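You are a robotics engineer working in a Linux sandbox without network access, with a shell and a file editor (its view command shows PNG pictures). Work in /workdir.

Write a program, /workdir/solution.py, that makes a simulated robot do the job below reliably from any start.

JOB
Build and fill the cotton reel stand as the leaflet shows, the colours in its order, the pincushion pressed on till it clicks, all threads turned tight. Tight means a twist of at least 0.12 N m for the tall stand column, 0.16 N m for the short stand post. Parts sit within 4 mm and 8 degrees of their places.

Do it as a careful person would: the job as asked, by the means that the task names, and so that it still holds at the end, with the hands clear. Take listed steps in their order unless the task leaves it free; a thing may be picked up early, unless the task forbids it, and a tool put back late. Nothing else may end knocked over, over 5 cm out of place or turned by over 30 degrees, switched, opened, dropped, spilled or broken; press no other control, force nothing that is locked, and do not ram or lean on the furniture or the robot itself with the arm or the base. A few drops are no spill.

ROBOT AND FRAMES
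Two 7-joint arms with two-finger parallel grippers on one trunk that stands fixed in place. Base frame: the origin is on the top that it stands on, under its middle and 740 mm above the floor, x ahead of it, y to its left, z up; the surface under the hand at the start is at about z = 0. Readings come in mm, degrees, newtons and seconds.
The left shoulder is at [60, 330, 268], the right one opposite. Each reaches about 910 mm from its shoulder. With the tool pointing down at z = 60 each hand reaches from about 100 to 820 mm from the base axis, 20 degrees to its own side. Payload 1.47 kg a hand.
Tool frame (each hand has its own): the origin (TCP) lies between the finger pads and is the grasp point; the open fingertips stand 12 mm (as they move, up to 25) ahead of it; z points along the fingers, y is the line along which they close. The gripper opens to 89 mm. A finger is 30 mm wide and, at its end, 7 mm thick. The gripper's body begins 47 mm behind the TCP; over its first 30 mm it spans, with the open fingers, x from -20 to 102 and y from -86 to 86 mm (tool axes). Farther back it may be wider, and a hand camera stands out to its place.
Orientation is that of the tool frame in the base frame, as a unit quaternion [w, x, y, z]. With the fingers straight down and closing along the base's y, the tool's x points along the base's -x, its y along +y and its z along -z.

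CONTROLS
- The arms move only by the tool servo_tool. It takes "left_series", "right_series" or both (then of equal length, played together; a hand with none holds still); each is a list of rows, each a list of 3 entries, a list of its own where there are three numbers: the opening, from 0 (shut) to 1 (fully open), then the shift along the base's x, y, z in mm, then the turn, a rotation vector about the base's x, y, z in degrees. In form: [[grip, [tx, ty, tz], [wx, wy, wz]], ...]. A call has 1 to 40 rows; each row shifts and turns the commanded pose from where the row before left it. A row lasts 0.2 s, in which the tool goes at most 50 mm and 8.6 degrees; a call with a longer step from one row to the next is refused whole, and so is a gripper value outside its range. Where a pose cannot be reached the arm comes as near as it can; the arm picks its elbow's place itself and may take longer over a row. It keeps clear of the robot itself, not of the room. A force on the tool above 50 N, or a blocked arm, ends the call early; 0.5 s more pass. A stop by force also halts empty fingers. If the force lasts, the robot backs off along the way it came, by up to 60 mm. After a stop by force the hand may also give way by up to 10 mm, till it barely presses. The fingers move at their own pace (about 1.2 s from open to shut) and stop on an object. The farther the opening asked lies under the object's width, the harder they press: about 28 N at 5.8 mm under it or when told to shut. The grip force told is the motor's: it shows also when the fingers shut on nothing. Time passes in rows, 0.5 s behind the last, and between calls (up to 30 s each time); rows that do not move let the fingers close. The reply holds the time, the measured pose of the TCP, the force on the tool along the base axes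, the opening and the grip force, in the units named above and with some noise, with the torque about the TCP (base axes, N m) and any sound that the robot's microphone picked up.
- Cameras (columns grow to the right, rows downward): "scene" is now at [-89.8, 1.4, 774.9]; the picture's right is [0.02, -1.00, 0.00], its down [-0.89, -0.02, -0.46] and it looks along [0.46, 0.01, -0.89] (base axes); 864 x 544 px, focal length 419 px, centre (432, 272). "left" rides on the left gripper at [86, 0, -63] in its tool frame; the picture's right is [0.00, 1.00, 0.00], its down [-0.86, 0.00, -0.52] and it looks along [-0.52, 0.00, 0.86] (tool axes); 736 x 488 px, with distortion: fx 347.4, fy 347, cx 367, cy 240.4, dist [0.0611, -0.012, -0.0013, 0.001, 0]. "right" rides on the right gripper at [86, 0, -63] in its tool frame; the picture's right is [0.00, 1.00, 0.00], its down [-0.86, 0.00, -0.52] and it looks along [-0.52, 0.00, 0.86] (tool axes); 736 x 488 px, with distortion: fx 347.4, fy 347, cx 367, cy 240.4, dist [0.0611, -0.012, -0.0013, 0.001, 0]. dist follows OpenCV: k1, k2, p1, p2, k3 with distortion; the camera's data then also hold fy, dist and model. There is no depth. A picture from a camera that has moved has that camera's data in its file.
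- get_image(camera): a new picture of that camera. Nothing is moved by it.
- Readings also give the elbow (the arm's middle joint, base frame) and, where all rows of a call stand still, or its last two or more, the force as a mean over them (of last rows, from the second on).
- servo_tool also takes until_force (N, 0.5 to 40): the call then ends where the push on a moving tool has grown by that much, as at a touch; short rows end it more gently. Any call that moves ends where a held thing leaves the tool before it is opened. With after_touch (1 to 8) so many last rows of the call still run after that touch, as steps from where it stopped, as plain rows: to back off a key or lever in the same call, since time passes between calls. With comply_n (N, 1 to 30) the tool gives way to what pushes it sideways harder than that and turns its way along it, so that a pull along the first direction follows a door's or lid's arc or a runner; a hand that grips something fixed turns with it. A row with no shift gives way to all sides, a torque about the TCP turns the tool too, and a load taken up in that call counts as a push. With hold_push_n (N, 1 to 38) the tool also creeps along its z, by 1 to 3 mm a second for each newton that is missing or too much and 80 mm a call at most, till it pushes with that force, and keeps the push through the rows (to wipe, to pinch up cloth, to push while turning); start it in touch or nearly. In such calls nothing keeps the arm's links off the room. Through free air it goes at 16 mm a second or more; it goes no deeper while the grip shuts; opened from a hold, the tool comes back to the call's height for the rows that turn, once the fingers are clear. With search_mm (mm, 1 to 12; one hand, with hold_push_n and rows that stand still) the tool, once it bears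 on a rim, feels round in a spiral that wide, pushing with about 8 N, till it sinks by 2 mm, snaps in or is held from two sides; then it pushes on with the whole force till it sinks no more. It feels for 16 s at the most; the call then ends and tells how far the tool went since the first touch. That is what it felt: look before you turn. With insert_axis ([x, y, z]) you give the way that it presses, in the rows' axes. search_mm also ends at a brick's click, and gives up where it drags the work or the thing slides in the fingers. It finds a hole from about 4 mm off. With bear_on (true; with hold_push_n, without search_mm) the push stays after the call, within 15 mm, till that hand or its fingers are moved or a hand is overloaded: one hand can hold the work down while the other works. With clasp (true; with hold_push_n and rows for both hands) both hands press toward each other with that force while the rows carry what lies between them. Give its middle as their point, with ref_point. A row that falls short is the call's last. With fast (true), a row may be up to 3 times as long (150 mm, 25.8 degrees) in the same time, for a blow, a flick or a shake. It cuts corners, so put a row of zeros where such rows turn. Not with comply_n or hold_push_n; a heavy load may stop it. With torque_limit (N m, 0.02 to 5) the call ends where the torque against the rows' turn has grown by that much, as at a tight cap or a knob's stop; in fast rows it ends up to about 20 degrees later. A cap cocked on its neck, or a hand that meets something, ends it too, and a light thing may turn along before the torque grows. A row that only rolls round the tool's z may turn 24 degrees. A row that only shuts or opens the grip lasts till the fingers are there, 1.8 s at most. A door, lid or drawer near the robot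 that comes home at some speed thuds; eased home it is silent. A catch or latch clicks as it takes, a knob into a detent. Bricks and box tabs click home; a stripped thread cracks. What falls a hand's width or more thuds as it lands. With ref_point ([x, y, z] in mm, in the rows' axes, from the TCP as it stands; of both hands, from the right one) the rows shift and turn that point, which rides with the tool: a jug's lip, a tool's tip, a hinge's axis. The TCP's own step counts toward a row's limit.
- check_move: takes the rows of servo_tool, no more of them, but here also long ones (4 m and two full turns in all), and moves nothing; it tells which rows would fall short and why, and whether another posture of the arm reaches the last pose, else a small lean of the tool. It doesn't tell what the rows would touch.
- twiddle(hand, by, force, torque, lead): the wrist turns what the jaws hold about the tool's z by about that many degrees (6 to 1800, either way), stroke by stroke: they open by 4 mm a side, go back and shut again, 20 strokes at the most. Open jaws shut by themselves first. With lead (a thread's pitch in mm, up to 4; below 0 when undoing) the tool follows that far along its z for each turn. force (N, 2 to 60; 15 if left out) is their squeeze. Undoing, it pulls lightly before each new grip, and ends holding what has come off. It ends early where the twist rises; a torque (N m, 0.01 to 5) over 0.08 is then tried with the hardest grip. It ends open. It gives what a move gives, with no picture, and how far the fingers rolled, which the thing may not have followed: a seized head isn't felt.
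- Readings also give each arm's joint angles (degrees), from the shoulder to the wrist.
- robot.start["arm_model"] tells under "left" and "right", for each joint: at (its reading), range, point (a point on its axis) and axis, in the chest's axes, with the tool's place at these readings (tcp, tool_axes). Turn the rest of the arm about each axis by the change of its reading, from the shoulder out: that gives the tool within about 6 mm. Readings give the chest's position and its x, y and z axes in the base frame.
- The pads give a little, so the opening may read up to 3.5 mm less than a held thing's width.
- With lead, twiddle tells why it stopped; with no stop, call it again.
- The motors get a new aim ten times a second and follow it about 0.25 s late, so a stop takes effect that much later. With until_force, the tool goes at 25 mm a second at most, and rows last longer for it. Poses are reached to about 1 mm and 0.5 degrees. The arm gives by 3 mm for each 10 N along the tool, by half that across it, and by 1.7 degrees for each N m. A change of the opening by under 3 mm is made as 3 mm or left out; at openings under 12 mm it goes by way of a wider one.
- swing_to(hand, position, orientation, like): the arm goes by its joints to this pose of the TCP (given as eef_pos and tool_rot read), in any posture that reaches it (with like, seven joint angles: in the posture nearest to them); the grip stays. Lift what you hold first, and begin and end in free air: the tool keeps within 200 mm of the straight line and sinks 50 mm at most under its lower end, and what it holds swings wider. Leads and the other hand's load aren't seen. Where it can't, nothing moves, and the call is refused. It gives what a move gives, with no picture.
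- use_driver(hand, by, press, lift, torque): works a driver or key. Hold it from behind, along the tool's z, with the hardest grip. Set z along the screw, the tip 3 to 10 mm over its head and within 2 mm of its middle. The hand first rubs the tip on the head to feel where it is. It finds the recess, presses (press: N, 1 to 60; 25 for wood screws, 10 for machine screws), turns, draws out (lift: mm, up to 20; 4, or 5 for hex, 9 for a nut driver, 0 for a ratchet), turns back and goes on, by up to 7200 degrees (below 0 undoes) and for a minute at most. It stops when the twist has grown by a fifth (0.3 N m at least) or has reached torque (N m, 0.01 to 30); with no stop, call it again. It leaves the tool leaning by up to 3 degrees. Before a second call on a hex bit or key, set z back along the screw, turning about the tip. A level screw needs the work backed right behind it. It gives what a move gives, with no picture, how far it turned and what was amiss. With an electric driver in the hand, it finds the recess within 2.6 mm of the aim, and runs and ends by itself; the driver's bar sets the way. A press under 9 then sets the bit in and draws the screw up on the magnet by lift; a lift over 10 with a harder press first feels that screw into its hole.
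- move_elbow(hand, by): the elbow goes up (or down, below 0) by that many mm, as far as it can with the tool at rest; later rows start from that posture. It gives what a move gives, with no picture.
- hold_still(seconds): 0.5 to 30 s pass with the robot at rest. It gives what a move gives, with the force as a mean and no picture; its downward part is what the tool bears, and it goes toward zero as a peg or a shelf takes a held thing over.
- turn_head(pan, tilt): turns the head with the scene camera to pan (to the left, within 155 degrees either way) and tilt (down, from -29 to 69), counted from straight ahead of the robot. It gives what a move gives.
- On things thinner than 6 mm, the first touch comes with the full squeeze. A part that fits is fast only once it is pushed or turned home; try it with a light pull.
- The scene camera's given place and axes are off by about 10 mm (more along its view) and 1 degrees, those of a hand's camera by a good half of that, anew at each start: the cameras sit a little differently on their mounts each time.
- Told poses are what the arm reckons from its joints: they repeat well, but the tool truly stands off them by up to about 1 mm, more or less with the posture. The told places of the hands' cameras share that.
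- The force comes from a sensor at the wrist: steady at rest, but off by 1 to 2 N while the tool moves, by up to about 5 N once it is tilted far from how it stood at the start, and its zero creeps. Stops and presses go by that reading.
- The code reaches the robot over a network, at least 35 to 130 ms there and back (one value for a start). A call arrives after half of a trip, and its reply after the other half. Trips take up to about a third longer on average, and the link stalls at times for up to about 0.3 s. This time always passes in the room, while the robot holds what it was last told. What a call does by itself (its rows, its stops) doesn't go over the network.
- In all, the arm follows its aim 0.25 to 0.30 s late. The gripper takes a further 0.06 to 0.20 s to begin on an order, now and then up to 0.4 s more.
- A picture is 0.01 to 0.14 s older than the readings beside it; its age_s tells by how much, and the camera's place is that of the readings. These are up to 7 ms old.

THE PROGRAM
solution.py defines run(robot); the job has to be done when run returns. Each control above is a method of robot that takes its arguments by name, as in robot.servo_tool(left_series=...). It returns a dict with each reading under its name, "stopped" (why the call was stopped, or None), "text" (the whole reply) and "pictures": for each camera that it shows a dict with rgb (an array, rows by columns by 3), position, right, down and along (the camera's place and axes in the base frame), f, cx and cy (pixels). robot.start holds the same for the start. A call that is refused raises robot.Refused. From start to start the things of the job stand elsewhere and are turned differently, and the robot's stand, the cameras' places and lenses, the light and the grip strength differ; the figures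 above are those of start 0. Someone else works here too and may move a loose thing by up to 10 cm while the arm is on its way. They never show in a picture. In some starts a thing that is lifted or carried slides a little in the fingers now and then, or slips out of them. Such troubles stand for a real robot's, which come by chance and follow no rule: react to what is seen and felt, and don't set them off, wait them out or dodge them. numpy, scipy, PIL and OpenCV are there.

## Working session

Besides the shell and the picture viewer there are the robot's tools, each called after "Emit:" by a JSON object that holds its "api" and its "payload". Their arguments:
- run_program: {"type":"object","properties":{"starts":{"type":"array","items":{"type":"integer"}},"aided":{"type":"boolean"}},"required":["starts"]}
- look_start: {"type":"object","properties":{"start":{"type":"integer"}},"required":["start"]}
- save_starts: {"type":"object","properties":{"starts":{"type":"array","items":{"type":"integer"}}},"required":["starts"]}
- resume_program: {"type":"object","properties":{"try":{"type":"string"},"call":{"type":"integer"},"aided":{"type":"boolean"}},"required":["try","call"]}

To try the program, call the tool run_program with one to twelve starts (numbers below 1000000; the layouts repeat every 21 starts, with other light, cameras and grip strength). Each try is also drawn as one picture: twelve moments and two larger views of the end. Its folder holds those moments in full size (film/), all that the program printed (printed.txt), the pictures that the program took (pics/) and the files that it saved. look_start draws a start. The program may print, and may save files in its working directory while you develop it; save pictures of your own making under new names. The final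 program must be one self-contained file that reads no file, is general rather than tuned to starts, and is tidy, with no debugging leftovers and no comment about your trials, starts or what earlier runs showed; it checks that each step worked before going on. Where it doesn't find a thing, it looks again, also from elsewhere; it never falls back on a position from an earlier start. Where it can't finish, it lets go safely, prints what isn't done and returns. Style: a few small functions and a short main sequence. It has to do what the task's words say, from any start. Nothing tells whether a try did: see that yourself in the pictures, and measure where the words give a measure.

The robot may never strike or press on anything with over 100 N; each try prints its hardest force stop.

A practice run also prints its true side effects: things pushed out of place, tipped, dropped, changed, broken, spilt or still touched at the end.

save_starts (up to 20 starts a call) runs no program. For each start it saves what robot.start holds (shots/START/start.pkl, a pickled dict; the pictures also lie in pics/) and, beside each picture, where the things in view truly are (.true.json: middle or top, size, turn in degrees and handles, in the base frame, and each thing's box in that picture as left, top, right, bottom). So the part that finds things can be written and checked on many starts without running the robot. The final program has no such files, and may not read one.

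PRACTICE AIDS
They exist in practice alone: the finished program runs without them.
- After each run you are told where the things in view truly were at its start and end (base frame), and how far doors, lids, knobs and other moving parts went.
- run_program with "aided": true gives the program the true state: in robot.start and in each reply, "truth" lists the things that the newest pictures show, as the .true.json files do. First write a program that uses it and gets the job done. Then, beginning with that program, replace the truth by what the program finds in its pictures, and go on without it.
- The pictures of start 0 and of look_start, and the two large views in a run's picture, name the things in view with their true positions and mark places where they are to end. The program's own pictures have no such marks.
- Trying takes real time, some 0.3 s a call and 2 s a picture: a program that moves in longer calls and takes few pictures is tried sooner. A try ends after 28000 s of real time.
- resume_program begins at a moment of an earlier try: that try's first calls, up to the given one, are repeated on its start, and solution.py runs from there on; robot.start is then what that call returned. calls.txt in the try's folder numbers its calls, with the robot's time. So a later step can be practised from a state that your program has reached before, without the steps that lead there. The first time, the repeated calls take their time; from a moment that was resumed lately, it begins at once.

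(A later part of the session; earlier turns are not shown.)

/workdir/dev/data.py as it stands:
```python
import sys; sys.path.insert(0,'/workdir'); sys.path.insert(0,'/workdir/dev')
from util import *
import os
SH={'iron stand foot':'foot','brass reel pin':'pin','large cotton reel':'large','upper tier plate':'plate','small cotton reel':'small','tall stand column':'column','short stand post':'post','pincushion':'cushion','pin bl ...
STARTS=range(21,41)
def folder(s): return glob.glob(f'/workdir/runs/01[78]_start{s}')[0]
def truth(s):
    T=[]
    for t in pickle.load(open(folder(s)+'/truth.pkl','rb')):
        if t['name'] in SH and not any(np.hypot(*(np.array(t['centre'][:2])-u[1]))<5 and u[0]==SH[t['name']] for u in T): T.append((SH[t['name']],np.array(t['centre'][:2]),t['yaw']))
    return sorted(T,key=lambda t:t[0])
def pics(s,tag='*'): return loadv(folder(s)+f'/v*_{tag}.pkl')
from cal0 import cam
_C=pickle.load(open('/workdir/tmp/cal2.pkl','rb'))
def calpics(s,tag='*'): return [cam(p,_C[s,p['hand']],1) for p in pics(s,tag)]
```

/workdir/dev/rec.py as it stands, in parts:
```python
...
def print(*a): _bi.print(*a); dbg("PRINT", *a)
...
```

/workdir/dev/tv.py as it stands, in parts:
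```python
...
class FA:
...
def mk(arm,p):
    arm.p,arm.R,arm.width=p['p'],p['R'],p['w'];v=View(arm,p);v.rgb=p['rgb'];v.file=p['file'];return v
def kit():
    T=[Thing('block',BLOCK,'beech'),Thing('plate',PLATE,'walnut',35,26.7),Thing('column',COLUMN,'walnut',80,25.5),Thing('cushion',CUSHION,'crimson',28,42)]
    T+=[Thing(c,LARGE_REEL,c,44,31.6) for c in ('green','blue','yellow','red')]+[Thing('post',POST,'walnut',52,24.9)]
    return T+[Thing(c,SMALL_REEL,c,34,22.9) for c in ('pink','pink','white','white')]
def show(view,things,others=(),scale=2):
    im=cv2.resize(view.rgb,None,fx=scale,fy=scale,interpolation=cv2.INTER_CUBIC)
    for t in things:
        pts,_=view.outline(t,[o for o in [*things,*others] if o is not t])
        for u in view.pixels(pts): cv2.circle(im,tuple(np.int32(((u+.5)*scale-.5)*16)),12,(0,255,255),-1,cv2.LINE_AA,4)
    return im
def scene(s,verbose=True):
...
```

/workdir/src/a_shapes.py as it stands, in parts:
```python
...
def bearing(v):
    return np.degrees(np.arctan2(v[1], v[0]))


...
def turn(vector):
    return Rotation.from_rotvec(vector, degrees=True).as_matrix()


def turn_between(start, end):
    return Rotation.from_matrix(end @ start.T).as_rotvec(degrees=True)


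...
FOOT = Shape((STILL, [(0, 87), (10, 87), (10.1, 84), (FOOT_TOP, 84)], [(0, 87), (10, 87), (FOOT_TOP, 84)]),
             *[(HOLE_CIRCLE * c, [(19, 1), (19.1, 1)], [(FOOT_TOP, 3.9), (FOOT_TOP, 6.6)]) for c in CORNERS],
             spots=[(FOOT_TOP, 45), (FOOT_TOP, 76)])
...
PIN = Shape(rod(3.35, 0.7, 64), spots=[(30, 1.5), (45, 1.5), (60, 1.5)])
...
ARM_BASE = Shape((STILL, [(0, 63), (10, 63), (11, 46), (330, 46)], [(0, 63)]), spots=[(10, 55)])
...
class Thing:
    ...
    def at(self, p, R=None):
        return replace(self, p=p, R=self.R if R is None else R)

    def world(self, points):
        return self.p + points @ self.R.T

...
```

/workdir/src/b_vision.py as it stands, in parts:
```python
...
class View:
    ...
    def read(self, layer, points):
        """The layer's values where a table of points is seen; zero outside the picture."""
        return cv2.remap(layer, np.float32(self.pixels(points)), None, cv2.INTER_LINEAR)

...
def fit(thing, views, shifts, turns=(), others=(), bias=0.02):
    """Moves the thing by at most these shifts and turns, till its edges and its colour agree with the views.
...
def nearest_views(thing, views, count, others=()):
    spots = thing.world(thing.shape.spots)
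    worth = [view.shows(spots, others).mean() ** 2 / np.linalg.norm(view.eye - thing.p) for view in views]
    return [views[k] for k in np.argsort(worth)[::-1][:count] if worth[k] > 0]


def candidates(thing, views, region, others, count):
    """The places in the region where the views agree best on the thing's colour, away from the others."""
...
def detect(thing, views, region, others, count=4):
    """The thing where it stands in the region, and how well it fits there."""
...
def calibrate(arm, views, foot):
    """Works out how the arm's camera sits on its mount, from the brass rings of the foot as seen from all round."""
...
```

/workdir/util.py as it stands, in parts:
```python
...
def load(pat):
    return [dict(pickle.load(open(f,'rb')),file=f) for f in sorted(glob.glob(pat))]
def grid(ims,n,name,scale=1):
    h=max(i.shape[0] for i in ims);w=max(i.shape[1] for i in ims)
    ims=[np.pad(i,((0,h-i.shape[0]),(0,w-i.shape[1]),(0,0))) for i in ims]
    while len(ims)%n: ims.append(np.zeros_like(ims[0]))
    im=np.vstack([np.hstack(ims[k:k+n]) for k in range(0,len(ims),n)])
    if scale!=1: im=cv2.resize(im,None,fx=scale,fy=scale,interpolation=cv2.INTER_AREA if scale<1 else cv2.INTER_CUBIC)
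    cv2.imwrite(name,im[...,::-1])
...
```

View /workdir/start0/pics/000_scene.png

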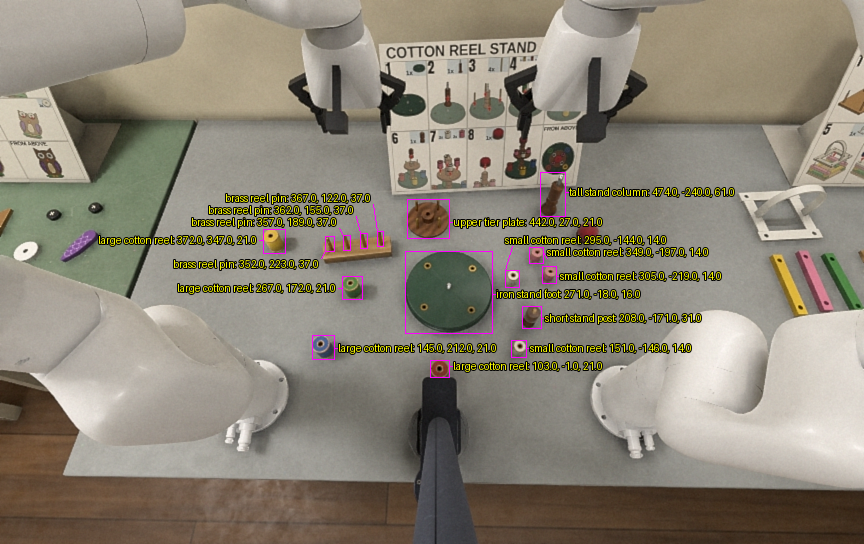

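```bash
cd /workdir && ls runs/00[5-9]* runs/01[0-3]* | head -150; cat dev/m0.py; cat dev/e4.py dev/e5.py
```

```text
runs/005_start0:
calls.txt
col_r013.pkl
col_r014.pkl
col_r015.pkl
cush_r016.pkl
cush_r017.pkl
cush_r018.pkl
film
film.png
foot_l001.pkl
foot_l002.pkl
foot_l003.pkl
foot_l004.pkl
foot_l005.pkl
foot_l006.pkl
foot_l007.pkl
foot_l008.pkl
foot_l009.pkl
foot_l010.pkl
foot_l011.pkl
foot_r001.pkl
foot_r002.pkl
foot_r003.pkl
foot_r004.pkl
foot_r005.pkl
foot_r006.pkl
foot_r007.pkl
foot_r008.pkl
foot_r009.pkl
foot_r010.pkl
foot_r011.pkl
foot_r012.pkl
gripA_r028.pkl
gripA_r029.pkl
gripA_r030.pkl
gripA_r031.pkl
gripA_r032.pkl
gripA_r033.pkl
gripB_r034.pkl
gripB_r035.pkl
lreel_l012.pkl
lreel_l013.pkl
lreel_l014.pkl
pics
pins_l015.pkl
pins_l016.pkl
pins_l017.pkl
plate_r025.pkl
plate_r026.pkl
plate_r027.pkl
post_r019.pkl
post_r020.pkl
post_r021.pkl
printed.txt
solution.py
sreel_r022.pkl
sreel_r023.pkl
sreel_r024.pkl

runs/006_start0:
calls.txt
film
film.png
heldcol_r002.pkl
heldcol_r003.pkl
onstud_r005.pkl
overstud_r004.pkl
pics
precol_r001.pkl
printed.txt
sidecol_l001.pkl
sidecol_l002.pkl
solution.py
tw_r006.pkl
tw_r007.pkl

runs/007_start0:
after_l006.pkl
after_l012.pkl
calls.txt
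film
film.png
heldpin_l002.pkl
heldpin_l003.pkl
heldpin_l008.pkl
heldpin_l009.pkl
log.txt
overhole_l004.pkl
overhole_l010.pkl
pics
prepin_l001.pkl
prepin_l007.pkl
printed.txt
solution.py
touch_l005.pkl
touch_l011.pkl

runs/008_start0:
calls.txt
film
film.png
held_l002.pkl
held_l006.pkl
held_l009.pkl
held_l013.pkl
held_l017.pkl
heldlreel_l010.pkl
heldpin_l003.pkl
heldplate_l018.pkl
log.txt
on_l020.pkl
over_l004.pkl
over_l007.pkl
over_l011.pkl
over_l014.pkl
over_l019.pkl
pics
pre_l001.pkl
pre_l005.pkl
pre_l008.pkl
pre_l012.pkl
pre_l016.pkl
printed.txt
sidelreel_r003.pkl
sidelreel_r004.pkl
sidepin_r001.pkl
sidepin_r002.pkl
sideplate_r005.pkl
sideplate_r006.pkl
solution.py
t_l015.pkl
t_l021.pkl

runs/009_start0:
calls.txt
film
film.png
held_r002.pkl
held_r007.pkl
heldpost_r003.pkl
heldsreel_r008.pkl
log.txt
on_r010.pkl
over_r004.pkl
over_r009.pkl
pics
pre_r001.pkl
pre_r006.pkl
printed.txt
import numpy as np, pickle, time
np.set_printoptions(suppress=True,linewidth=200)
_log=open("log.txt","w",buffering=1)
import builtins
def print(*a): builtins.print(*a,file=_log)
from scipy.spatial.transform import Rotation as Rot
def R_of(q): return Rot.from_quat([q[1],q[2],q[3],q[0]]).as_matrix()
def q_of(R):
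    x,y,z,w=Rot.from_matrix(R).as_quat(); return [w,x,y,z]
DOWN=np.diag([-1.,1,-1])
def ori(yaw=0,pitch=0):
    return Rot.from_euler('z',yaw,degrees=True).as_matrix()@Rot.from_euler('y',-pitch,degrees=True).as_matrix()@DOWN
wrap=lambda a:(a+180)%360-180
CAM=np.array([86,0,-63.]); ALONG=np.array([-.5174,0,.8557])
class Arm:
    def __init__(s,robot,h):
        s.robot=robot;s.h=h;s.side=1 if h=='left' else -1
        s.base=np.array([60,330*s.side]);s.g=1.0;s.read(robot.start);s.n=0
    def read(s,r):
        s.r=r;s.p=np.array(r[s.h+'_eef_pos']);s.R=R_of(r[s.h+'_tool_rot']);s.q=np.array(r[s.h+'_joint angles'])
        s.f=np.array(r[s.h+'_ft_force']);s.w=r[s.h+'_grip_width']
        return r
    def rows(s,rows,**k):
        for i in range(0,len(rows),40):
            r=s.read(s.robot.servo_tool(**{s.h+'_series':[[float(g),[float(v) for v in d],[float(v) for v in w]] for g,d,w in rows[i:i+40]]},**k))
            if r['stopped']: break
        return r
    def polar(s,p,R):
        d=p[:2]-s.base;az=np.degrees(np.arctan2(d[1],d[0]))
        yaw=np.degrees(np.arctan2(-R[0,1],R[1,1]))
        pitch=np.degrees(np.arctan2((ori(yaw).T@R)[2,0],(ori(yaw).T@R)[0,0]))
        return np.array([az,np.hypot(*d),p[2],wrap(yaw-az-180),pitch])
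    def cart(s,v):
        a=np.radians(v[0]);return np.array([*(s.base+v[1]*np.array([np.cos(a),np.sin(a)])),v[2]]),ori(v[3]+v[0]+180,v[4])
    def go(s,p,R):
        a=s.polar(s.p,s.R);b=s.polar(np.array(p,float),R)
        for n in range(1,200):
            P=[(s.p,s.R)]+[s.cart(a+(b-a)*k/n) for k in range(1,n+1)]
            rows=[(s.g,v[0]-u[0],Rot.from_matrix(v[1]@u[1].T).as_rotvec(degrees=True)) for u,v in zip(P,P[1:])]
            if all(np.linalg.norm(d)<45 and np.linalg.norm(w)<8.3 for _,d,w in rows):break
        r=s.rows(rows); 
        print(s.h,np.round(p,1),'err',np.round(s.p-p,1),np.round(Rot.from_matrix(s.R@R.T).as_rotvec(degrees=True),1),s.q,b[3].round())
        return r
    def line(s,p,R=None,step=45,**k):
        R=s.R if R is None else R
        d=np.array(p)-s.p;w=Rot.from_matrix(R@s.R.T).as_rotvec(degrees=True)
        n=int(max(np.linalg.norm(d)/step,np.linalg.norm(w)/8)+1)
        return s.rows([(s.g,d/n,w/n)]*n,**k)
    def grip(s,g):
        s.g=g;return s.rows([(g,[0,0,0],[0,0,0])])
    def swing(s,p,R):
        v=s.polar(np.array(p,float),R)
        like=[-s.side*v[0],-15,0,120,0,75,s.side*v[3]]
        r=s.read(s.robot.swing_to(hand=s.h,position=[float(x) for x in p],orientation=[float(x) for x in q_of(R)],like=[float(x) for x in like]))
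        print('swing',np.round(like),s.q,s.p,r['stopped'],r['clock']);return r
    def shot(s,name):
        r=s.robot.get_image(camera=s.h);s.n+=1
        pic=dict(r['pictures'][s.h]);pic.update(p=s.p,R=s.R,q=s.q,w=s.w,truth=r.get('truth'),hand=s.h)
        pickle.dump(pic,open(f'{name}_{s.h[0]}{s.n:03d}.pkl','wb'));return pic
    def view(s,target,yaw,pitch,dist):
        R=ori(yaw,pitch);c=np.array(target)-dist*R@ALONG
        return c-R@CAM,R
    def say(s,tag):
        r=s.r;skip=('left_','right_','chest','head','clock','pictures','truth','text','left joints','right joints')
        print(tag,'t',r['clock'],'p',s.p,'f',s.f,'tq',r[s.h+'_torque'],'w',s.w,r[s.h+'_grip_force'],{k:v for k,v in r.items() if not k.startswith(skip) and v is not None and not k.startswith('stopped in')})
    def to(s,p,R=None):
        s.line(p,R)
    def settle(s,p,R):
        for i in range(3):
            s.line(p,R)
            e=s.p-p
            print('  err',e.round(2),Rot.from_matrix(s.R@R.T).as_rotvec(degrees=True).round(2))
            if np.abs(e).max()<.3:break
    def call(s,name,**k):
        return s.read(getattr(s.robot,name)(hand=s.h,**k))
Z=[0,0,0]
def truth(A,key):
    A.shot('t');T=A.robot.get_image(camera='scene')['truth']
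    print([(t['centre'],t['yaw'],t['tilt']) for t in T if key in t['name']])
def side(A,B,name,z):
    s=-A.side
    A.swing([330,20*-s,260],ori(90*s));A.shot('held'+name)
    B.swing([330,200*s,260],ori(-90*s));B.go([330,110*s,255-z],ori(-90*s,59));B.shot('side'+name);B.go([330,100*s,190-z],ori(-90*s,85));B.shot('side'+name)
    B.go([330,300*s,260],ori(-90*s));
def put(A,h,zpre,zend,yaw,f=4):
    A.swing([*h,zpre+90],ori(yaw));A.line([*h,zpre],ori(yaw));A.shot('over')
    A.line([*h,zend-4],step=4,until_force=f);A.say('touch')
    if A.p[2]>zend+2:
        A.rows([(0,Z,Z)]*3,hold_push_n=5,search_mm=3);A.say('search')
def pick(A,xy,z,yaw,g):
    A.swing([*xy,220],ori(yaw));A.grip(g);A.line([*xy,z+50],ori(yaw));A.shot('pre');A.line([*xy,z],ori(yaw));A.grip(0);A.say('grip');A.shot('held');A.line([*xy,z+50],step=20);A.line([*xy,230])
def run(robot):
    L=Arm(robot,'left');Rr=Arm(robot,'right');L.g=.2
    c=np.array([270.2,-17.3])
    hs=[c+64*np.array([np.cos(a),np.sin(a)]) for a in np.radians(-92.7+45+90*np.arange(4))]
    A=L;A.line(A.p+[0,0,60])
    pick(A,(362,155),68,8,.25);side(L,Rr,'pin',30);Rr.swing([170,-736,300],ori(105));put(A,hs[0],92,69,132);A.grip(.2);A.line(A.p+[0,0,150])
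    pick(A,(367,122),68,8,.25);put(A,hs[3],92,69,42);A.grip(.2);A.line(A.p+[0,0,150])
    pick(A,(267,172),44,180,.55);side(L,Rr,'lreel',20);Rr.swing([170,-736,300],ori(105));put(A,hs[1],122,64,-138);A.grip(.48);A.line(A.p+[0,0,150])
    pick(A,(372,347),44,180,.55);put(A,hs[3]+[1.2,0],122,64,42);A.grip(.48);A.line(A.p+[0,0,150]);truth(A,'large')
    pick(A,(442,27),35,-176+90,.45);side(L,Rr,'plate',10);Rr.swing([170,-736,300],ori(105))
    A.swing([*c,260],ori(177.3));A.line([*c,185],ori(177.3));A.shot('over');A.line([*c,130],step=4,until_force=4);A.say('touch')
    if A.p[2]>137: A.rows([(0,Z,Z)]*3,hold_push_n=5,search_mm=3);A.say('search')
    A.shot('on');A.grip(.42);A.line(A.p+[0,0,100]);truth(A,'plate')
    L.swing([170,736,300],ori(255))
Z=[0,0,0]
def truth(A,key):
    A.shot('t');T=A.robot.get_image(camera='scene')['truth']
    print([(t['centre'],t['yaw'],t['tilt']) for t in T if key in t['name']])
def side(A,B,name,z):
    s=-A.side
    A.swing([330,20*-s,260],ori(90*s));A.shot('held'+name)
    B.swing([330,200*s,260],ori(-90*s));B.go([330,110*s,255-z],ori(-90*s,59));B.shot('side'+name);B.go([330,100*s,190-z],ori(-90*s,85));B.shot('side'+name)
    B.go([330,300*s,260],ori(-90*s));
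def put(A,h,zpre,zend,yaw,f=4):
    A.swing([*h,zpre+90],ori(yaw));A.line([*h,zpre],ori(yaw));A.shot('over')
    A.line([*h,zend-4],step=4,until_force=f);A.say('touch')
    if A.p[2]>zend+2:
        A.rows([(0,Z,Z)]*3,hold_push_n=5,search_mm=3);A.say('search')
def pick(A,xy,z,yaw,g):
    A.swing([*xy,220],ori(yaw));A.grip(g);A.line([*xy,z+50],ori(yaw));A.shot('pre');A.line([*xy,z],ori(yaw));A.grip(0);A.say('grip');A.shot('held');A.line([*xy,z+50],step=20);A.line([*xy,230])

def run(robot):
    L=Arm(robot,'left');A=Arm(robot,'right');L.g=.42
    c=np.array([271.3,-17.2])
    pick(A,(208,-171),52,-120,.45);side(A,L,'post',20);L.swing([170,736,300],ori(255))
    A.swing([*c,290],ori(-120));A.line([*c,205],ori(-120));A.shot('over');A.line([*c,170],step=4,until_force=4);A.say('touch')
    if A.p[2]>189: A.rows([(0,Z,Z)]*3,hold_push_n=5,search_mm=3);A.say('search')
    for i in range(4):
        A.call('twiddle',by=1800,force=20,torque=.19,lead=1.25);A.say('tw')
        if A.r['stopped']:break
    A.g=.45;A.line(A.p+[0,0,60]);truth(A,'p');A.line(A.p+[0,0,60])
    yaw=[t for t in robot.get_image(camera='right')['truth'] if 'plate' in t['name']][0]['yaw']
    a=(yaw+45)%90-90;h=c+31.7*np.array([np.cos(np.radians(a)),np.sin(np.radians(a))]);print(a,h)
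    pick(A,(349,-197),34,180,.45);side(A,L,'sreel',20);L.swing([170,736,300],ori(255))
    put(A,h,196,147,a+180);A.shot('on');A.grip(.38);A.line(A.p+[0,0,150]);truth(A,'small')
    cu=[t for t in robot.get_image(camera='right')['truth'] if 'cush' in t['name']]
    A.swing([400,-310,150],ori(-90));cu=[t for t in robot.get_image(camera='right')['truth'] if 'cush' in t['name']];print(cu)
    pick(A,cu[0]['centre'][:2],28,-90,.7);side(A,L,'cush',15);L.swing([170,736,300],ori(255))
    A.swing([*c,300],ori(-120));A.line([*c,235],ori(-120));A.shot('over');A.line([*c,200],step=4,until_force=4);A.say('touch')
    for f in (8,14,20,26):
        A.line(A.p+[0,0,-15],step=2,until_force=f);A.say('press %d'%f);print(A.r['text'].split('head pan')[-1])
    A.shot('on');A.grip(.7);A.line(A.p+[0,0,80]);truth(A,'')
```

```bash
cd /workdir && cat > dev/t.py <<'EOF'
import sys; sys.path.insert(0,'/workdir/dev')
from tv import *
for s in (30,40):
    V,foot,T=scene(s)
    known=[foot]+[Thing('base',ARM_BASE,'white',p=np.array([60,y,0.])) for y in (-330,330)]
    for t in kit()[:-2]:
        t,e,c=detect(t,V,((-40,570),(foot.p[1]-480,foot.p[1]+480)),known);known.append(t)
    w=kit()[-1]
    print([u[1] for u in T if u[0]=='small'], [k.p for k in known[-2:]])
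    for pl in candidates(w,V,((-40,570),(foot.p[1]-480,foot.p[1]+480)),known,14):
        near=nearest_views(w.at(pl),V,3,known)
        f=fit(w.at(pl),near,[14*X,14*Y],[],known);print(pl,f[0].p,round(f[1],2),round(f[2],2))
EOF
python3 dev/t.py; cat dev/cal0.py dev/cal1.py dev/prof.py
```

```text
30 foot [-6.6  0.7  1.2] 0.35 0.72 [ 0.4 -0.4  0.3] 27 0.13 [ 0.3 -0.8  0.3] 27 0.12 0.9s 2.0s
[array([ 256., -160.]), array([328.,  97.]), array([ 315., -198.]), array([500., -39.])] [array([ 314.77, -197.8 ,    0.  ]), array([ 255.32, -160.1 ,    0.  ])]
[568.   180.16   0.  ] [564.89 182.54   0.  ] 0.08 0.53
[324.    96.16   0.  ] [328.08  96.11   0.  ] 0.57 0.92
[568.     8.16   0.  ] [565.79   7.03   0.  ] 0.12 0.4
[568.    40.16   0.  ] [569.53  30.28   0.  ] 0.13 0.23
[568.    88.16   0.  ] [568.57  89.3    0.  ] 0.14 0.41
[504.   -39.84   0.  ] [499.35 -39.54   0.  ] 0.52 0.91
[ 568.   -223.84    0.  ] [ 565.03 -219.61    0.  ] 0.16 0.71
[-16.   320.16   0.  ] [-13.29 322.57   0.  ] 0.08 0.43
[ 112.   -279.84    0.  ] [ 109.73 -274.81    0.  ] 0.0 0.27
[128.   356.16   0.  ] [129.68 358.51   0.  ] 0.01 0.2
[116.   280.16   0.  ] [122.44 277.87   0.  ] 0.02 0.2
[ 252.   -115.84    0.  ] [ 255.66 -115.42    0.  ] 0.01 0.26
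[ 116.   -139.84    0.  ] [ 111.7  -133.12    0.  ] -0.0 0.21
[ 268.   -235.84    0.  ] [ 270.28 -239.82    0.  ] 0.03 0.21
40 foot [-3.2  0.1 -0.7] 0.40 0.66 [-0.2 -0.3  0.1] 27 0.11 [-0.7 -0.1  0. ] 26 0.12 0.9s 2.1s
[array([ 179., -158.]), array([ 330., -253.]), array([469.,  44.]), array([ 489., -159.])] [array([ 178.25, -158.03,    0.  ]), array([467.64,  43.47,   0.  ])]
[544.   143.94   0.  ] [546.78 145.11   0.  ] 0.09 0.55
[ 468.   -148.06    0.  ] [ 482.   -156.94    0.  ] 0.18 0.24
[552.    51.94   0.  ] [553.74  49.42   0.  ] 0.17 0.28
[ 568.   -260.06    0.  ] [ 565.8  -252.78    0.  ] 0.12 0.63
[ 492.   -160.06    0.  ] [ 488.16 -158.59    0.  ] 0.56 0.8
[  60.   -400.06    0.  ] [  63.59 -394.13    0.  ] 0.1 0.3
[-40.   395.94   0.  ] [-33.71 383.26   0.  ] 0.08 0.58
[  12.   -384.06    0.  ] [  12.   -384.06    0.  ] 0 0
[ 64.   247.94   0.  ] [ 60.38 245.49   0.  ] 0.01 0.15
[ 276.   -188.06    0.  ] [ 278.19 -195.39    0.  ] 0.02 0.3
[ 128.   -372.06    0.  ] [ 137.3  -380.65    0.  ] 0.02 0.12
[556.   -28.06   0.  ] [562.89 -28.64   0.  ] 0.13 0.35
[ 228.   -196.06    0.  ] [ 229.71 -193.3     0.  ] 0.04 0.29
[  48.   -472.06    0.  ] [  49.04 -468.32    0.  ] 0.01 0.03
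import sys; sys.path.insert(0,'/workdir')
from util import *
from scipy.optimize import least_squares
from scipy.spatial.transform import Rotation as Rot
from scipy import ndimage as ndi
np.set_printoptions(suppress=True,linewidth=200,precision=2)
def cam(p,c,mode):
    R=np.array([p['right'],p['down'],p['along']]).T
    pos=p['position'] if mode==0 else p['p']+p['R']@[86,0,-63]
    q=dict(p);R2=R@Rot.from_rotvec(c[3:6],degrees=True).as_matrix()
    q['position']=pos+R@c[:3];q['right'],q['down'],q['along']=R2.T
    if len(c)>6:
        q['f']=p['f']*(1+c[6]/100);q['fy']=p['fy']*(1+c[6]/100)
    if len(c)>7:
        q['cx']=p['cx']+c[7];q['cy']=p['cy']+c[8]
    return q
def holes(f):
    a=np.radians(f[2]+45+90*np.arange(4));return np.stack([f[0]+f[4]*np.cos(a),f[1]+f[4]*np.sin(a),0*a+f[3]],1)
def ring(p,X):
    res=.2;ur=(-22,22)
    im=plane(p,X,[1,0,0],[0,1,0],ur,ur,res).astype(np.float32)
    y=np.clip(np.log((im[...,0]+8)/(im[...,2]+8)),-.1,.8)
    g=np.hypot(*np.mgrid[-45:46,-45:46])*res
    k=((g>4)&(g<6.6)).astype(np.float32);k=cv2.GaussianBlur(k,(0,0),1.5)
    s=cv2.matchTemplate(y,k,cv2.TM_CCOEFF_NORMED);i,j=np.unravel_index(s.argmax(),s.shape)
    if s.max()<.6 or min(i,j)<1 or max(i,j)>=len(s)-1: return None
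    di=.5*(s[i-1,j]-s[i+1,j])/(s[i-1,j]-2*s[i,j]+s[i+1,j]);dj=.5*(s[i,j-1]-s[i,j+1])/(s[i,j-1]-2*s[i,j]+s[i,j+1])
    return proj(p,X+[ur[0]+(j+dj+45)*res,ur[1]-(i+di+45)*res,0])
if __name__=='__main__':
  out={}
  for h in 'rl':
    P=load(f'runs/005_start0/foot_{h}*');f0=np.array([271,-18,-93,16,62.])
    obs=[(p,k,ring(p,X)) for p in P for k,X in enumerate(holes(f0))];obs=[o for o in obs if o[2] is not None]
    for mode in (0,1):
      for n in (6,7,9):
        fun=lambda v:np.concatenate([proj(cam(p,v[5:],mode),holes(v[:5])[k])-u for p,k,u in obs])
        r=least_squares(fun,np.r_[f0,np.zeros(n)],loss='soft_l1',f_scale=.5)
        print(h,mode,len(obs),r.x,'rms',np.sqrt(np.mean(r.fun**2)).round(3))
        if n==6: out[h,mode]=r.x[5:]
  pickle.dump(out,open('tmp/cal0.pkl','wb'))
from cal0 import *
C=pickle.load(open('tmp/cal0.pkl','rb'));out={}
for h in 'rl':
    P=load(f'runs/005_start0/foot_{h}*');f0=np.array([271,-18,-93,20,64.])
    obs=[(p,k,ring(cam(p,C[h,0],0),X)) for p in P for k,X in enumerate(holes(f0))];obs=[o for o in obs if o[2] is not None]
    for mode in (0,1):
      for n in (6,7,9):
        fun=lambda v:np.concatenate([proj(cam(p,v[5:],mode),holes(v[:5])[k])-u for p,k,u in obs])
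        r=least_squares(fun,np.r_[f0,np.zeros(n)],loss='soft_l1',f_scale=.5)
        print(h,mode,len(obs),r.x,'rms',np.sqrt(np.mean(r.fun**2)).round(3))
        if n==6: out[h,mode]=r.x[5:]
pickle.dump(out,open('tmp/cal1.pkl','wb'))
ims=[]
for name,t,ur,vr in [('col',[474,-240],(-30,30),(-10,130)),('post',[208,-171],(-30,30),(-10,70)),('cush',[405,-300],(-50,50),(-10,70)),('sreel',[151,-146],(-30,30),(-10,70)),('lreel',[372,347],(-30,30),(-10,70)),('plate',[442,27],(-55,55),(-10,70))]:
    p=load(f'runs/005_start0/{name}_*')[-1];p=cam(p,out[p['hand'][0],0],0)
    d=np.array([*t,0])-p['position'];u=np.array([d[1],-d[0],0]);u/=np.linalg.norm(u)
    ims.append(rulers(plane(p,[*t,0],u,[0,0,1],ur,vr,.2),ur,vr,.2))
grid([ims[0],np.vstack([np.hstack(ims[1:2]+ims[3:5]),np.pad(ims[2],((0,0),(0,400),(0,0)))])],2,'tmp/a.png')
a=cv2.imread('tmp/a.png');cv2.imwrite('tmp/a.png',np.hstack([a[:,:300],a[:,900:]]))
from cal0 import *
C=pickle.load(open('tmp/cal1.pkl','rb'))
ims=[]
for pat,t,ur,vr in [('006_start0/sidecol',[330,-30,260-79.6],(-25,25),(-10,130)),('008_start0/sidepin',[330,20,260-63],(-15,15),(-10,130)),('008_start0/sidelreel',[330,20,260-43.8],(-25,25),(-10,130)),('008_start0/sideplate',[330,20,260-34.8],(-50,50),(-10,130))]:
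    P=load(f'runs/{pat}*');P=[cam(p,C[p['hand'][0],1],1) for p in P]
    print(P[0]['position'],t)
    ims.append(rulers(plane(P[0],t,[1,0,0],[0,0,1],ur,vr,.16),ur,vr,.16))
    if 'plate' in pat: ims.append(P[1]['rgb'][100:400,218:518])
    if 'lreel' in pat: x=P[1]['rgb'][100:400,218:518]
ims[-1]=np.pad(np.vstack([ims[-1],x]),((0,275),(0,0),(0,0)))
cv2.imwrite('tmp/a.png',np.hstack(ims)[...,::-1])
```

```bash
cd /workdir && cat dev/e8.py dev/e9.py; for r in 012 013; do echo == $r; cut -c1-260 runs/${r}_start0/log.txt | grep -v '^swing' | head -90; done
```

```text
Z=[0,0,0]
def truth(A,key):
    A.shot('t');T=A.robot.get_image(camera='scene')['truth']
    print([(t['centre'],t['yaw'],t['tilt']) for t in T if key in t['name']])
def side(A,B,name,z):
    s=-A.side
    A.swing([330,20*-s,260],ori(90*s));A.shot('held'+name)
    B.swing([330,200*s,260],ori(-90*s));B.go([330,110*s,255-z],ori(-90*s,59));B.shot('side'+name);B.go([330,100*s,190-z],ori(-90*s,85));B.shot('side'+name)
    B.go([330,300*s,260],ori(-90*s));
def put(A,h,zpre,zend,yaw,f=4):
    A.swing([*h,zpre+90],ori(yaw));A.line([*h,zpre],ori(yaw));A.shot('over')
    A.line([*h,zend-4],step=4,until_force=f);A.say('touch')
    if A.p[2]>zend+2:
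        A.rows([(0,Z,Z)]*3,hold_push_n=5,search_mm=3);A.say('search')
def pick(A,xy,z,yaw,g):
    A.swing([*xy,220],ori(yaw));A.grip(g);A.line([*xy,z+50],ori(yaw));A.shot('pre');A.line([*xy,z],ori(yaw));A.grip(0);A.say('grip');A.shot('held');A.line([*xy,z+50],step=20);A.line([*xy,230])

def yaws(A): return [(t['name'][:9],t['yaw'],t['centre'][2]) for t in A.r['truth'] if 'stand' in t['name'] or 'plate' in t['name']]
def tw(A,tqs):
    for tq in tqs:
        for i in range(3):
            t0=A.r['clock'];A.call('twiddle',by=1800,force=20,torque=tq,lead=1.25);r=A.r
            print(tq,round(r['clock']-t0),r['fingers rolled'],r['strokes'],r['stopped'],r.get('heard'),A.p,yaws(A))
            if r['stopped']:break
def run(robot):
    L=Arm(robot,'left');A=Arm(robot,'right');robot.get_image(camera='scene')
    L.swing([170,736,300],ori(255))
    c=np.array([271.3,-17.2])
    pick(A,(474,-240),80,-90,.55)
    A.swing([*c,250],ori(-120));A.line([*c,120],ori(-120));robot.get_image(camera='scene');A.line([*c,95],step=4,until_force=4);A.say('touch')
    tw(A,[.08,.12,.16,.2,.25,.3,.35]);A.g=.45;A.line(A.p+[0,0,150])
    pick(A,(442,27),35,-176+90,.45)
    A.swing([*c,260],ori(-92.7));A.line([*c,185],ori(-92.7));A.line([*c,130],step=4,until_force=4);A.say('touch')
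    if A.p[2]>142: A.rows([(0,Z,Z)]*3,hold_push_n=5,search_mm=3);A.say('search')
    A.grip(.42);A.line(A.p+[0,0,100])
    pick(A,(208,-171),52,-120,.45)
    A.swing([*c,290],ori(-120));A.line([*c,205],ori(-120));robot.get_image(camera='scene');A.line([*c,170],step=4,until_force=4);A.say('touch')
    if A.p[2]>191: A.rows([(0,Z,Z)]*3,hold_push_n=5,search_mm=3);A.say('search')
    tw(A,[.08,.12,.16,.2,.25,.3,.35,.4,.5,.7])
Z=[0,0,0]
def truth(A,key):
    A.shot('t');T=A.robot.get_image(camera='scene')['truth']
    print([(t['centre'],t['yaw'],t['tilt']) for t in T if key in t['name']])
def side(A,B,name,z):
    s=-A.side
    A.swing([330,20*-s,260],ori(90*s));A.shot('held'+name)
    B.swing([330,200*s,260],ori(-90*s));B.go([330,110*s,255-z],ori(-90*s,59));B.shot('side'+name);B.go([330,100*s,190-z],ori(-90*s,85));B.shot('side'+name)
    B.go([330,300*s,260],ori(-90*s));
def put(A,h,zpre,zend,yaw,f=4):
    A.swing([*h,zpre+90],ori(yaw));A.line([*h,zpre],ori(yaw));A.shot('over')
    A.line([*h,zend-4],step=4,until_force=f);A.say('touch')
    if A.p[2]>zend+2:
        A.rows([(0,Z,Z)]*3,hold_push_n=5,search_mm=3);A.say('search')
def pick(A,xy,z,yaw,g):
    A.swing([*xy,220],ori(yaw));A.grip(g);A.line([*xy,z+50],ori(yaw));A.shot('pre');A.line([*xy,z],ori(yaw));A.grip(0);A.say('grip');A.shot('held');A.line([*xy,z+50],step=20);A.line([*xy,230])

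def yaws(A): return [(t['name'][:9],t['yaw'],t['centre'][2]) for t in A.r['truth'] if 'stand' in t['name'] or 'plate' in t['name']]
def tw(A,tqs):
    for tq in tqs:
        for i in range(3):
            t0=A.r['clock'];A.call('twiddle',by=1800,force=20,torque=tq,lead=1.25);r=A.r
            print(tq,round(r['clock']-t0),r['fingers rolled'],r['strokes'],r['stopped'],r.get('heard'),A.p,yaws(A))
            if r['stopped']:break

def curve(A,n,step):
    A.grip(0);print('start',yaws(A),A.r['right_torque'],A.w,A.r['right_grip_force'])
    out=[]
    for i in range(n):
        A.rows([(0,Z,[0,0,-step])]+[(0,Z,Z)]*2);out.append((A.r['right_torque'][2],[int(y[1]) for y in yaws(A)[1:]]))
    print(out)
    A.grip(.42);print('released',yaws(A))
def run(robot):
    L=Arm(robot,'left');A=Arm(robot,'right');c=np.array([271.3,-17.2])
    curve(A,20,1.5)
    tw(A,[.3]);curve(A,8,1.5)
    A.g=.45;A.line(A.p+[0,0,150])
    pick(A,(442,27),35,-176+90,.45)
    A.swing([*c,260],ori(-92.7));A.line([*c,185],ori(-92.7));A.line([*c,130],step=4,until_force=4);A.say('touch')
    if A.p[2]>142: A.rows([(0,Z,Z)]*3,hold_push_n=5,search_mm=3);A.say('search')
    A.grip(.42);A.line(A.p+[0,0,100])
    pick(A,(208,-171),52,-120,.45)
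    A.swing([*c,290],ori(-120));A.line([*c,205],ori(-120));robot.get_image(camera='scene');A.line([*c,170],step=4,until_force=4);A.say('touch')
    if A.p[2]>191: A.rows([(0,Z,Z)]*3,hold_push_n=5,search_mm=3);A.say('search')
    A.grip(.42);A.line(A.p+[0,0,-4]);A.grip(0)
    for k in range(8):
        A.rows([(0,[0,0,-1.25*20/360],[0,0,-20])]*12,torque_limit=.07);print(k,A.r['clock'],A.r['stopped'],A.q[6],A.p,A.f,A.r['right_torque'],yaws(A))
        st=A.r['stopped'];A.grip(.42);A.rows([(.42,Z,[0,0,20])]*(12 if not st else 3));print('  back',A.q[6],yaws(A))
        if st: break
        A.grip(0)
    curve(A,20,1.5)
    tw(A,[.3]);curve(A,8,1.5)
== 012
grip t 10.9 p [ 474.2 -240.    80. ] f [0.1 0.1 0.4] tq [-0.02, -0.03, 0.01] w 25.5 27.8 {}
touch t 18.4 p [271.7 -16.3 111.7] f [-0.2 -0.1 -0.6] tq [0.02, -0.03, 0.01] w 25.5 28.0 {'stopped': "stopped in row 4 (right hand): the force on the tool changed by as much as was asked; the commanded pose now lies on the row's line, as far along as the tool 
0.08 64 1060.0 7 None None [271.2 -16.6 108.4] [('iron stan', -93.0, 16.0), ('upper tie', -176.0, 21.0), ('tall stan', -87.0, 83.0), ('short sta', -61.0, 31.0)]
0.08 47 488.0 5 the twist at the wrist rose to the torque asked for None [271.1 -17.1 106.3] [('iron stan', -93.0, 16.0), ('upper tie', -176.0, 21.0), ('tall stan', 106.0, 81.0), ('short sta', -61.0, 31.0)]
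0.12 13 1.0 2 the twist at the wrist rose to the torque asked for None [270.7 -17.  106.1] [('iron stan', -93.0, 16.0), ('upper tie', -176.0, 21.0), ('tall stan', 101.0, 81.0), ('short sta', -61.0, 31.0)]
0.16 12 1.0 2 the twist at the wrist rose to the torque asked for None [270.7 -17.  106. ] [('iron stan', -93.0, 16.0), ('upper tie', -176.0, 21.0), ('tall stan', 96.0, 81.0), ('short sta', -61.0, 31.0)]
0.2 12 1.0 2 the twist at the wrist rose to the torque asked for None [270.9 -17.2 105.9] [('iron stan', -93.0, 16.0), ('upper tie', -176.0, 21.0), ('tall stan', 94.0, 81.0), ('short sta', -61.0, 31.0)]
0.25 13 1.0 2 the twist at the wrist rose to the torque asked for None [271.  -17.2 105.8] [('iron stan', -93.0, 16.0), ('upper tie', -176.0, 21.0), ('tall stan', 93.0, 81.0), ('short sta', -61.0, 31.0)]
0.3 13 1.0 2 the twist at the wrist rose to the torque asked for None [270.9 -16.8 105.6] [('iron stan', -93.0, 16.0), ('upper tie', -176.0, 21.0), ('tall stan', 93.0, 81.0), ('short sta', -61.0, 31.0)]
0.35 14 19.0 2 the twist at the wrist rose to the torque asked for None [271.2 -16.6 105.4] [('iron stan', -93.0, 16.0), ('upper tie', -176.0, 21.0), ('tall stan', 92.0, 81.0), ('short sta', -61.0, 31.0)]
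grip t 217.5 p [441.2  27.2  35.1] f [-0.9 -0.5  0.2] tq [0.04, -0.15, 0.02] w 26.7 27.7 {}
touch t 226.4 p [271.8 -17.5 140.2] f [-0.7 -0.3  0.3] tq [-0.02, -0.07, 0.01] w 26.7 27.6 {'stopped': "stopped in row 14 (right hand): the force on the tool changed by as much as was asked; the commanded pose now lies on the row's line, as far along as the to
grip t 235.5 p [ 208.  -170.5   51.7] f [-0.7 -0.3 -0.2] tq [0.06, -0.12, 0.01] w 24.9 27.5 {}
touch t 242.7 p [271.3 -17.1 188.1] f [-0.7 -0.5  0.5] tq [0.05, -0.07, 0.02] w 24.9 27.6 {'stopped': "stopped in row 6 (right hand): the force on the tool changed by as much as was asked; the commanded pose now lies on the row's line, as far along as the tool
0.08 64 1070.0 7 None None [271.4 -16.3 184.3] [('iron stan', -93.0, 16.0), ('upper tie', 177.0, 126.0), ('tall stan', 92.0, 81.0), ('short sta', -52.0, 163.0)]
0.08 36 338.0 4 the twist at the wrist rose to the torque asked for None [271.3 -18.  183.6] [('iron stan', -93.0, 16.0), ('upper tie', -175.0, 126.0), ('tall stan', 101.0, 81.0), ('short sta', -65.0, 162.0)]
0.12 12 1.0 2 the twist at the wrist rose to the torque asked for None [271.7 -18.3 183.6] [('iron stan', -93.0, 16.0), ('upper tie', 180.0, 126.0), ('tall stan', 96.0, 81.0), ('short sta', -70.0, 162.0)]
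0.16 12 1.0 2 the twist at the wrist rose to the torque asked for None [271.7 -18.4 183.4] [('iron stan', -93.0, 16.0), ('upper tie', -180.0, 126.0), ('tall stan', 96.0, 81.0), ('short sta', -73.0, 162.0)]
0.2 12 1.0 2 the twist at the wrist rose to the torque asked for None [271.5 -18.1 183.3] [('iron stan', -93.0, 16.0), ('upper tie', 180.0, 126.0), ('tall stan', 95.0, 81.0), ('short sta', -75.0, 162.0)]
0.25 13 1.0 2 the twist at the wrist rose to the torque asked for None [271.6 -18.3 183.2] [('iron stan', -93.0, 16.0), ('upper tie', 177.0, 126.0), ('tall stan', 92.0, 81.0), ('short sta', -80.0, 162.0)]
0.3 12 1.0 2 the twist at the wrist rose to the torque asked for None [271.5 -18.3 183.2] [('iron stan', -93.0, 16.0), ('upper tie', 177.0, 126.0), ('tall stan', 92.0, 81.0), ('short sta', -81.0, 162.0)]
0.35 15 39.0 2 the twist at the wrist rose to the torque asked for None [270.7 -18.8 182.9] [('iron stan', -93.0, 16.0), ('upper tie', 177.0, 126.0), ('tall stan', 92.0, 81.0), ('short sta', -82.0, 162.0)]
0.4 59 319.0 6 it turns too hard, or the strokes slip, at about 0.35 N m None [266.4 -27.1 186.5] [('iron stan', -101.0, 16.0), ('upper tie', 168.0, 126.0), ('tall stan', 85.0, 81.0), ('short sta', -93.0, 162.0)]
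0.5 32 262.0 4 it turns too hard, or the strokes slip, at about 0.39 N m None [265.8 -25.  185.9] [('iron stan', -101.0, 16.0), ('upper tie', 166.0, 126.0), ('tall stan', 84.0, 81.0), ('short sta', -96.0, 162.0)]
0.7 49 290.0 7 it turns too hard, or the strokes slip, at about 0.35 N m None [267.  -26.  184.5] [('iron stan', -101.0, 16.0), ('upper tie', 169.0, 126.0), ('tall stan', 87.0, 81.0), ('short sta', -95.0, 162.0)]
== 013
start [('iron stan', -93.0, 16.0), ('upper tie', -176.0, 21.0), ('tall stan', 106.0, 81.0), ('short sta', -61.0, 31.0)] [-0.02, -0.13, 0.0] 26.1 27.9
[(0.15, [-176, 105, -61]), (0.15, [-176, 104, -61]), (0.14, [-176, 102, -61]), (0.16, [-176, 101, -61]), (0.21, [-176, 100, -61]), (0.2, [-176, 98, -61]), (0.23, [-176, 97, -61]), (0.19, [-176, 95, -61]), (0.16, [-176, 94, -61]), (0.21, [-176, 92, -61]), (0.28
released [('iron stan', -93.0, 16.0), ('upper tie', -176.0, 21.0), ('tall stan', 92.0, 81.0), ('short sta', -61.0, 31.0)]
0.3 12 1.0 2 the twist at the wrist rose to the torque asked for None [270.8 -16.8 106.2] [('iron stan', -93.0, 16.0), ('upper tie', -176.0, 21.0), ('tall stan', 94.0, 81.0), ('short sta', -61.0, 31.0)]
start [('iron stan', -93.0, 16.0), ('upper tie', -176.0, 21.0), ('tall stan', 94.0, 81.0), ('short sta', -61.0, 31.0)] [0.03, -0.15, -0.03] 25.5 27.6
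[(0.22, [-176, 93, -61]), (0.35, [-176, 92, -61]), (0.31, [-176, 92, -61]), (0.3, [-176, 92, -61]), (0.29, [-176, 92, -61]), (0.27, [-176, 92, -61]), (0.24, [-176, 92, -61]), (0.24, [-176, 92, -61])]
released [('iron stan', -93.0, 16.0), ('upper tie', -176.0, 21.0), ('tall stan', 92.0, 81.0), ('short sta', -61.0, 31.0)]
grip t 192.2 p [441.4  26.5  34.7] f [-0.8 -0.3  0.4] tq [0.04, -0.17, 0.01] w 26.7 28.1 {}
touch t 199.7 p [271.6 -17.5 162.7] f [-0.5  0.3 -1.1] tq [-0.03, -0.08, 0.01] w 26.7 27.6 {'stopped': "stopped in row 8 (right hand): the force on the tool changed by as much as was asked; the commanded pose now lies on the row's line, as far along as the too
search t 208.4 p [271.5 -18.5 139.6] f [-1.   1.   0.6] tq [0.05, -0.1, 0.0] w 26.7 28.0 {'stopped': 'stopped in row 3 (right hand): it sank and bears again, or is held from two sides; the commanded pose is now the measured one', 'the right tool went since the
grip t 217.6 p [ 208.7 -170.7   52.3] f [-0.7  0.1 -0.2] tq [0.01, -0.12, 0.0] w 24.9 28.3 {}
touch t 224.7 p [271.3 -17.1 188.5] f [-0.8 -0.7  0.2] tq [0.05, -0.09, 0.01] w 24.9 27.8 {'stopped': "stopped in row 6 (right hand): the force on the tool changed by as much as was asked; the commanded pose now lies on the row's line, as far along as the tool
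0 233.2 None 175.5 [270.8 -17.5 184.4] [-6.  -1.7  4.9] [0.02, -0.11, -0.02] [('iron stan', -93.0, 16.0), ('upper tie', 177.0, 126.0), ('tall stan', 92.0, 81.0), ('short sta', 73.0, 166.0)]
  back -34.9 [('iron stan', -93.0, 16.0), ('upper tie', 177.0, 126.0), ('tall stan', 92.0, 81.0), ('short sta', 73.0, 166.0)]
1 242.9 None 175.8 [270.2 -17.3 182.2] [-4.1 -2.   2.4] [0.09, 0.12, 0.03] [('iron stan', -93.0, 16.0), ('upper tie', 177.0, 126.0), ('tall stan', 92.0, 81.0), ('short sta', -168.0, 165.0)]
  back -34.9 [('iron stan', -93.0, 16.0), ('upper tie', 177.0, 126.0), ('tall stan', 92.0, 81.0), ('short sta', -168.0, 165.0)]
2 251.8 None 175.8 [270.6 -17.3 181. ] [-5.1 -4.   2.5] [0.06, -0.09, 0.03] [('iron stan', -93.0, 16.0), ('upper tie', 177.0, 126.0), ('tall stan', 92.0, 81.0), ('short sta', -49.0, 164.0)]
  back -34.3 [('iron stan', -93.0, 16.0), ('upper tie', 177.0, 126.0), ('tall stan', 92.0, 81.0), ('short sta', -49.0, 164.0)]
3 260.9 None 175.7 [270.4 -17.7 179.5] [-4.2 -2.1  1.8] [0.09, 0.1, 0.03] [('iron stan', -93.0, 16.0), ('upper tie', 177.0, 126.0), ('tall stan', 92.0, 81.0), ('short sta', 71.0, 163.0)]
  back -34.1 [('iron stan', -93.0, 16.0), ('upper tie', 177.0, 126.0), ('tall stan', 92.0, 81.0), ('short sta', 71.0, 163.0)]
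4 269.8 None 175.7 [270.8 -17.3 178.5] [-3.9 -1.6  1.7] [0.02, 0.1, 0.03] [('iron stan', -93.0, 16.0), ('upper tie', 177.0, 126.0), ('tall stan', 92.0, 81.0), ('short sta', -170.0, 162.0)]
  back -34.9 [('iron stan', -93.0, 16.0), ('upper tie', 177.0, 126.0), ('tall stan', 92.0, 81.0), ('short sta', -170.0, 162.0)]
5 279.4 None 175.5 [270.3 -17.4 177.3] [-3.2 -2.   1.7] [0.14, -0.07, 0.06] [('iron stan', -93.0, 16.0), ('upper tie', 177.0, 126.0), ('tall stan', 92.0, 81.0), ('short sta', -50.0, 162.0)]
  back -34.4 [('iron stan', -93.0, 16.0), ('upper tie', 177.0, 126.0), ('tall stan', 92.0, 81.0), ('short sta', -50.0, 162.0)]
6 286.5 stopped in row 3 (right hand): the torque grew by the amount asked; the commanded pose is now the measured one -24.9 [271.7 -16.7 177. ] [-0.3  0.8 -0.1] [0.05, -0.04, -0.08] [('iron stan', -93.0, 16.0), ('upper tie', -178.0, 126.0), ('tall stan', 97.0
  back -79.7 [('iron stan', -93.0, 16.0), ('upper tie', -178.0, 126.0), ('tall stan', 97.0, 81.0), ('short sta', -59.0, 162.0)]
start [('iron stan', -93.0, 16.0), ('upper tie', -178.0, 126.0), ('tall stan', 97.0, 81.0), ('short sta', -59.0, 162.0)] [0.05, -0.06, 0.03] 24.9 28.2
[(0.09, [-178, 97, -60]), (0.09, [-178, 97, -62]), (0.12, [-178, 97, -63]), (0.13, [-178, 97, -65]), (0.16, [-179, 97, -66]), (0.14, [180, 95, -68]), (0.13, [178, 94, -69]), (0.15, [177, 93, -71]), (0.16, [176, 92, -72]), (0.15, [176, 92, -74]), (0.17, [175, 9
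released [('iron stan', -93.0, 16.0), ('upper tie', 174.0, 126.0), ('tall stan', 92.0, 81.0), ('short sta', -79.0, 162.0)]
0.3 13 1.0 2 the twist at the wrist rose to the torque asked for None [271.2 -16.5 176.5] [('iron stan', -93.0, 16.0), ('upper tie', 174.0, 126.0), ('tall stan', 92.0, 81.0), ('short sta', -80.0, 162.0)]
start [('iron stan', -93.0, 16.0), ('upper tie', 174.0, 126.0), ('tall stan', 92.0, 81.0), ('short sta', -80.0, 162.0)] [0.02, -0.07, -0.03] 24.4 28.0
[(0.26, [174, 92, -81]), (0.26, [174, 92, -81]), (0.25, [174, 92, -82]), (0.24, [173, 92, -82]), (0.22, [173, 92, -82]), (0.22, [173, 92, -83]), (0.21, [173, 92, -83]), (0.19, [173, 92, -83])]
released [('iron stan', -93.0, 16.0), ('upper tie', 173.0, 126.0), ('tall stan', 92.0, 81.0), ('short sta', -83.0, 162.0)]
```

```bash
cd /workdir && cat > dev/tz.py <<'EOF'
from tv import *
from util import load
import pickle
def arms0():
    A={'left':FA(),'right':FA()}
    for h in A:
        V=[mk(A[h],p) for p in load(f'/workdir/runs/005_start0/foot_{h[0]}*')]
        f=calibrate(A[h],V,Thing('foot',FOOT,'iron',p=np.array([271,-18,0.]),R=turn(-93*Z)));print(h,A[h].mount,A[h].dbg,f.p)
    return A
def v0(A,pat): return [mk(A[p['hand']],p) for p in load('/workdir/runs/'+pat)]
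EOF
cat > dev/t.py <<'EOF'
import sys; sys.path.insert(0,'/workdir/dev')
from tz import *
A=arms0();K={t.name:t for t in kit()};K['pin']=Thing('pin',PIN,'brass',63,6.7)
ims=[]
for pat,n in (('006_start0/heldcol_r003*','column'),('008_start0/heldpin*','pin'),('008_start0/heldlreel*','green'),('008_start0/heldplate*','plate'),('009_start0/heldpost*','post'),('009_start0/heldsreel*','pink'),('01*_start0/heldcush*','cushion'),('008_start0/over_l004*','pin')):
    V=v0(A,pat)
    if not V: print('no',pat);continue
    v=V[0];t=K[n];t=t.at(v.p-t.grasp*Z,turn(bearing(v.R[:,0])*Z))
    x,y,z=v.R.T
    f,e,c=fit(t,[v],[2*x,2*y,12*z],[8*y,2*x]+([6*z] if n=='plate' else []))
    print(n,(f.world(f.grasp*Z)-v.p)@v.R,turn_between(t.R,f.R)@v.R,'tip',(f.p-t.p)@v.R,round(e,2),round(c,2),np.median(v.read(v.tints,f.world(f.shape.spots)[None])[0],0))
    ims.append(show(v,[f],scale=2)[200:800,484:984])
grid(ims,4,'tmp/a.png')
EOF
python3 dev/t.py
```

```text
left [-3.93  1.47 12.1  -0.28 -0.65 -0.13] (34, np.float64(0.23200322474735913)) [270.72 -17.43   0.  ]
right [ 7.34  1.6   9.87 -0.02  0.12 -0.84] (38, np.float64(0.20789142445759978)) [271.32 -17.23   0.  ]
column [ 0.15  0.49 -0.12] [-0.1  -0.91 -0.  ] tip [-1.11  0.63 -0.13] 0.52 0.51 [-0.88  0.34  0.46]
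pin [-0.34 -0.19 -3.07] [-0.46  2.49 -0.  ] tip [ 2.41  0.31 -3.13] 0.68 0.57 [-0.9   0.21  0.82]
green [0.89 0.29 0.51] [ 0.11 -3.78  0.  ] tip [-2.01  0.21  0.42] 0.62 0.85 [-0.68 -0.37  0.21]
plate [ 0.76  0.49 -0.67] [0.39 0.64 0.01] tip [ 1.15  0.25 -0.67] 0.47 0.41 [-1.11  0.23  0.3 ]
post [-0.26  0.46  2.13] [ 0.37 -1.39 -0.  ] tip [-1.52  0.12  2.1 ] 0.54 0.5 [-0.94  0.3   0.4 ]
pink [-1.86  0.23  2.3 ] [ 0.13 -1.7   0.  ] tip [-2.87  0.15  2.29] 0.64 0.83 [-0.24  0.4   0.05]
cushion [-1.99  0.59  1.27] [ 0.33 -6.43 -0.  ] tip [-5.13  0.43  1.1 ] 0.56 0.56 [-0.82  0.64  0.26]
pin [-0.3   0.67 -3.26] [ 0.54  2.16 -0.  ] tip [ 2.07  0.08 -3.31] 0.65 0.55 [-0.87  0.27  0.79]
```

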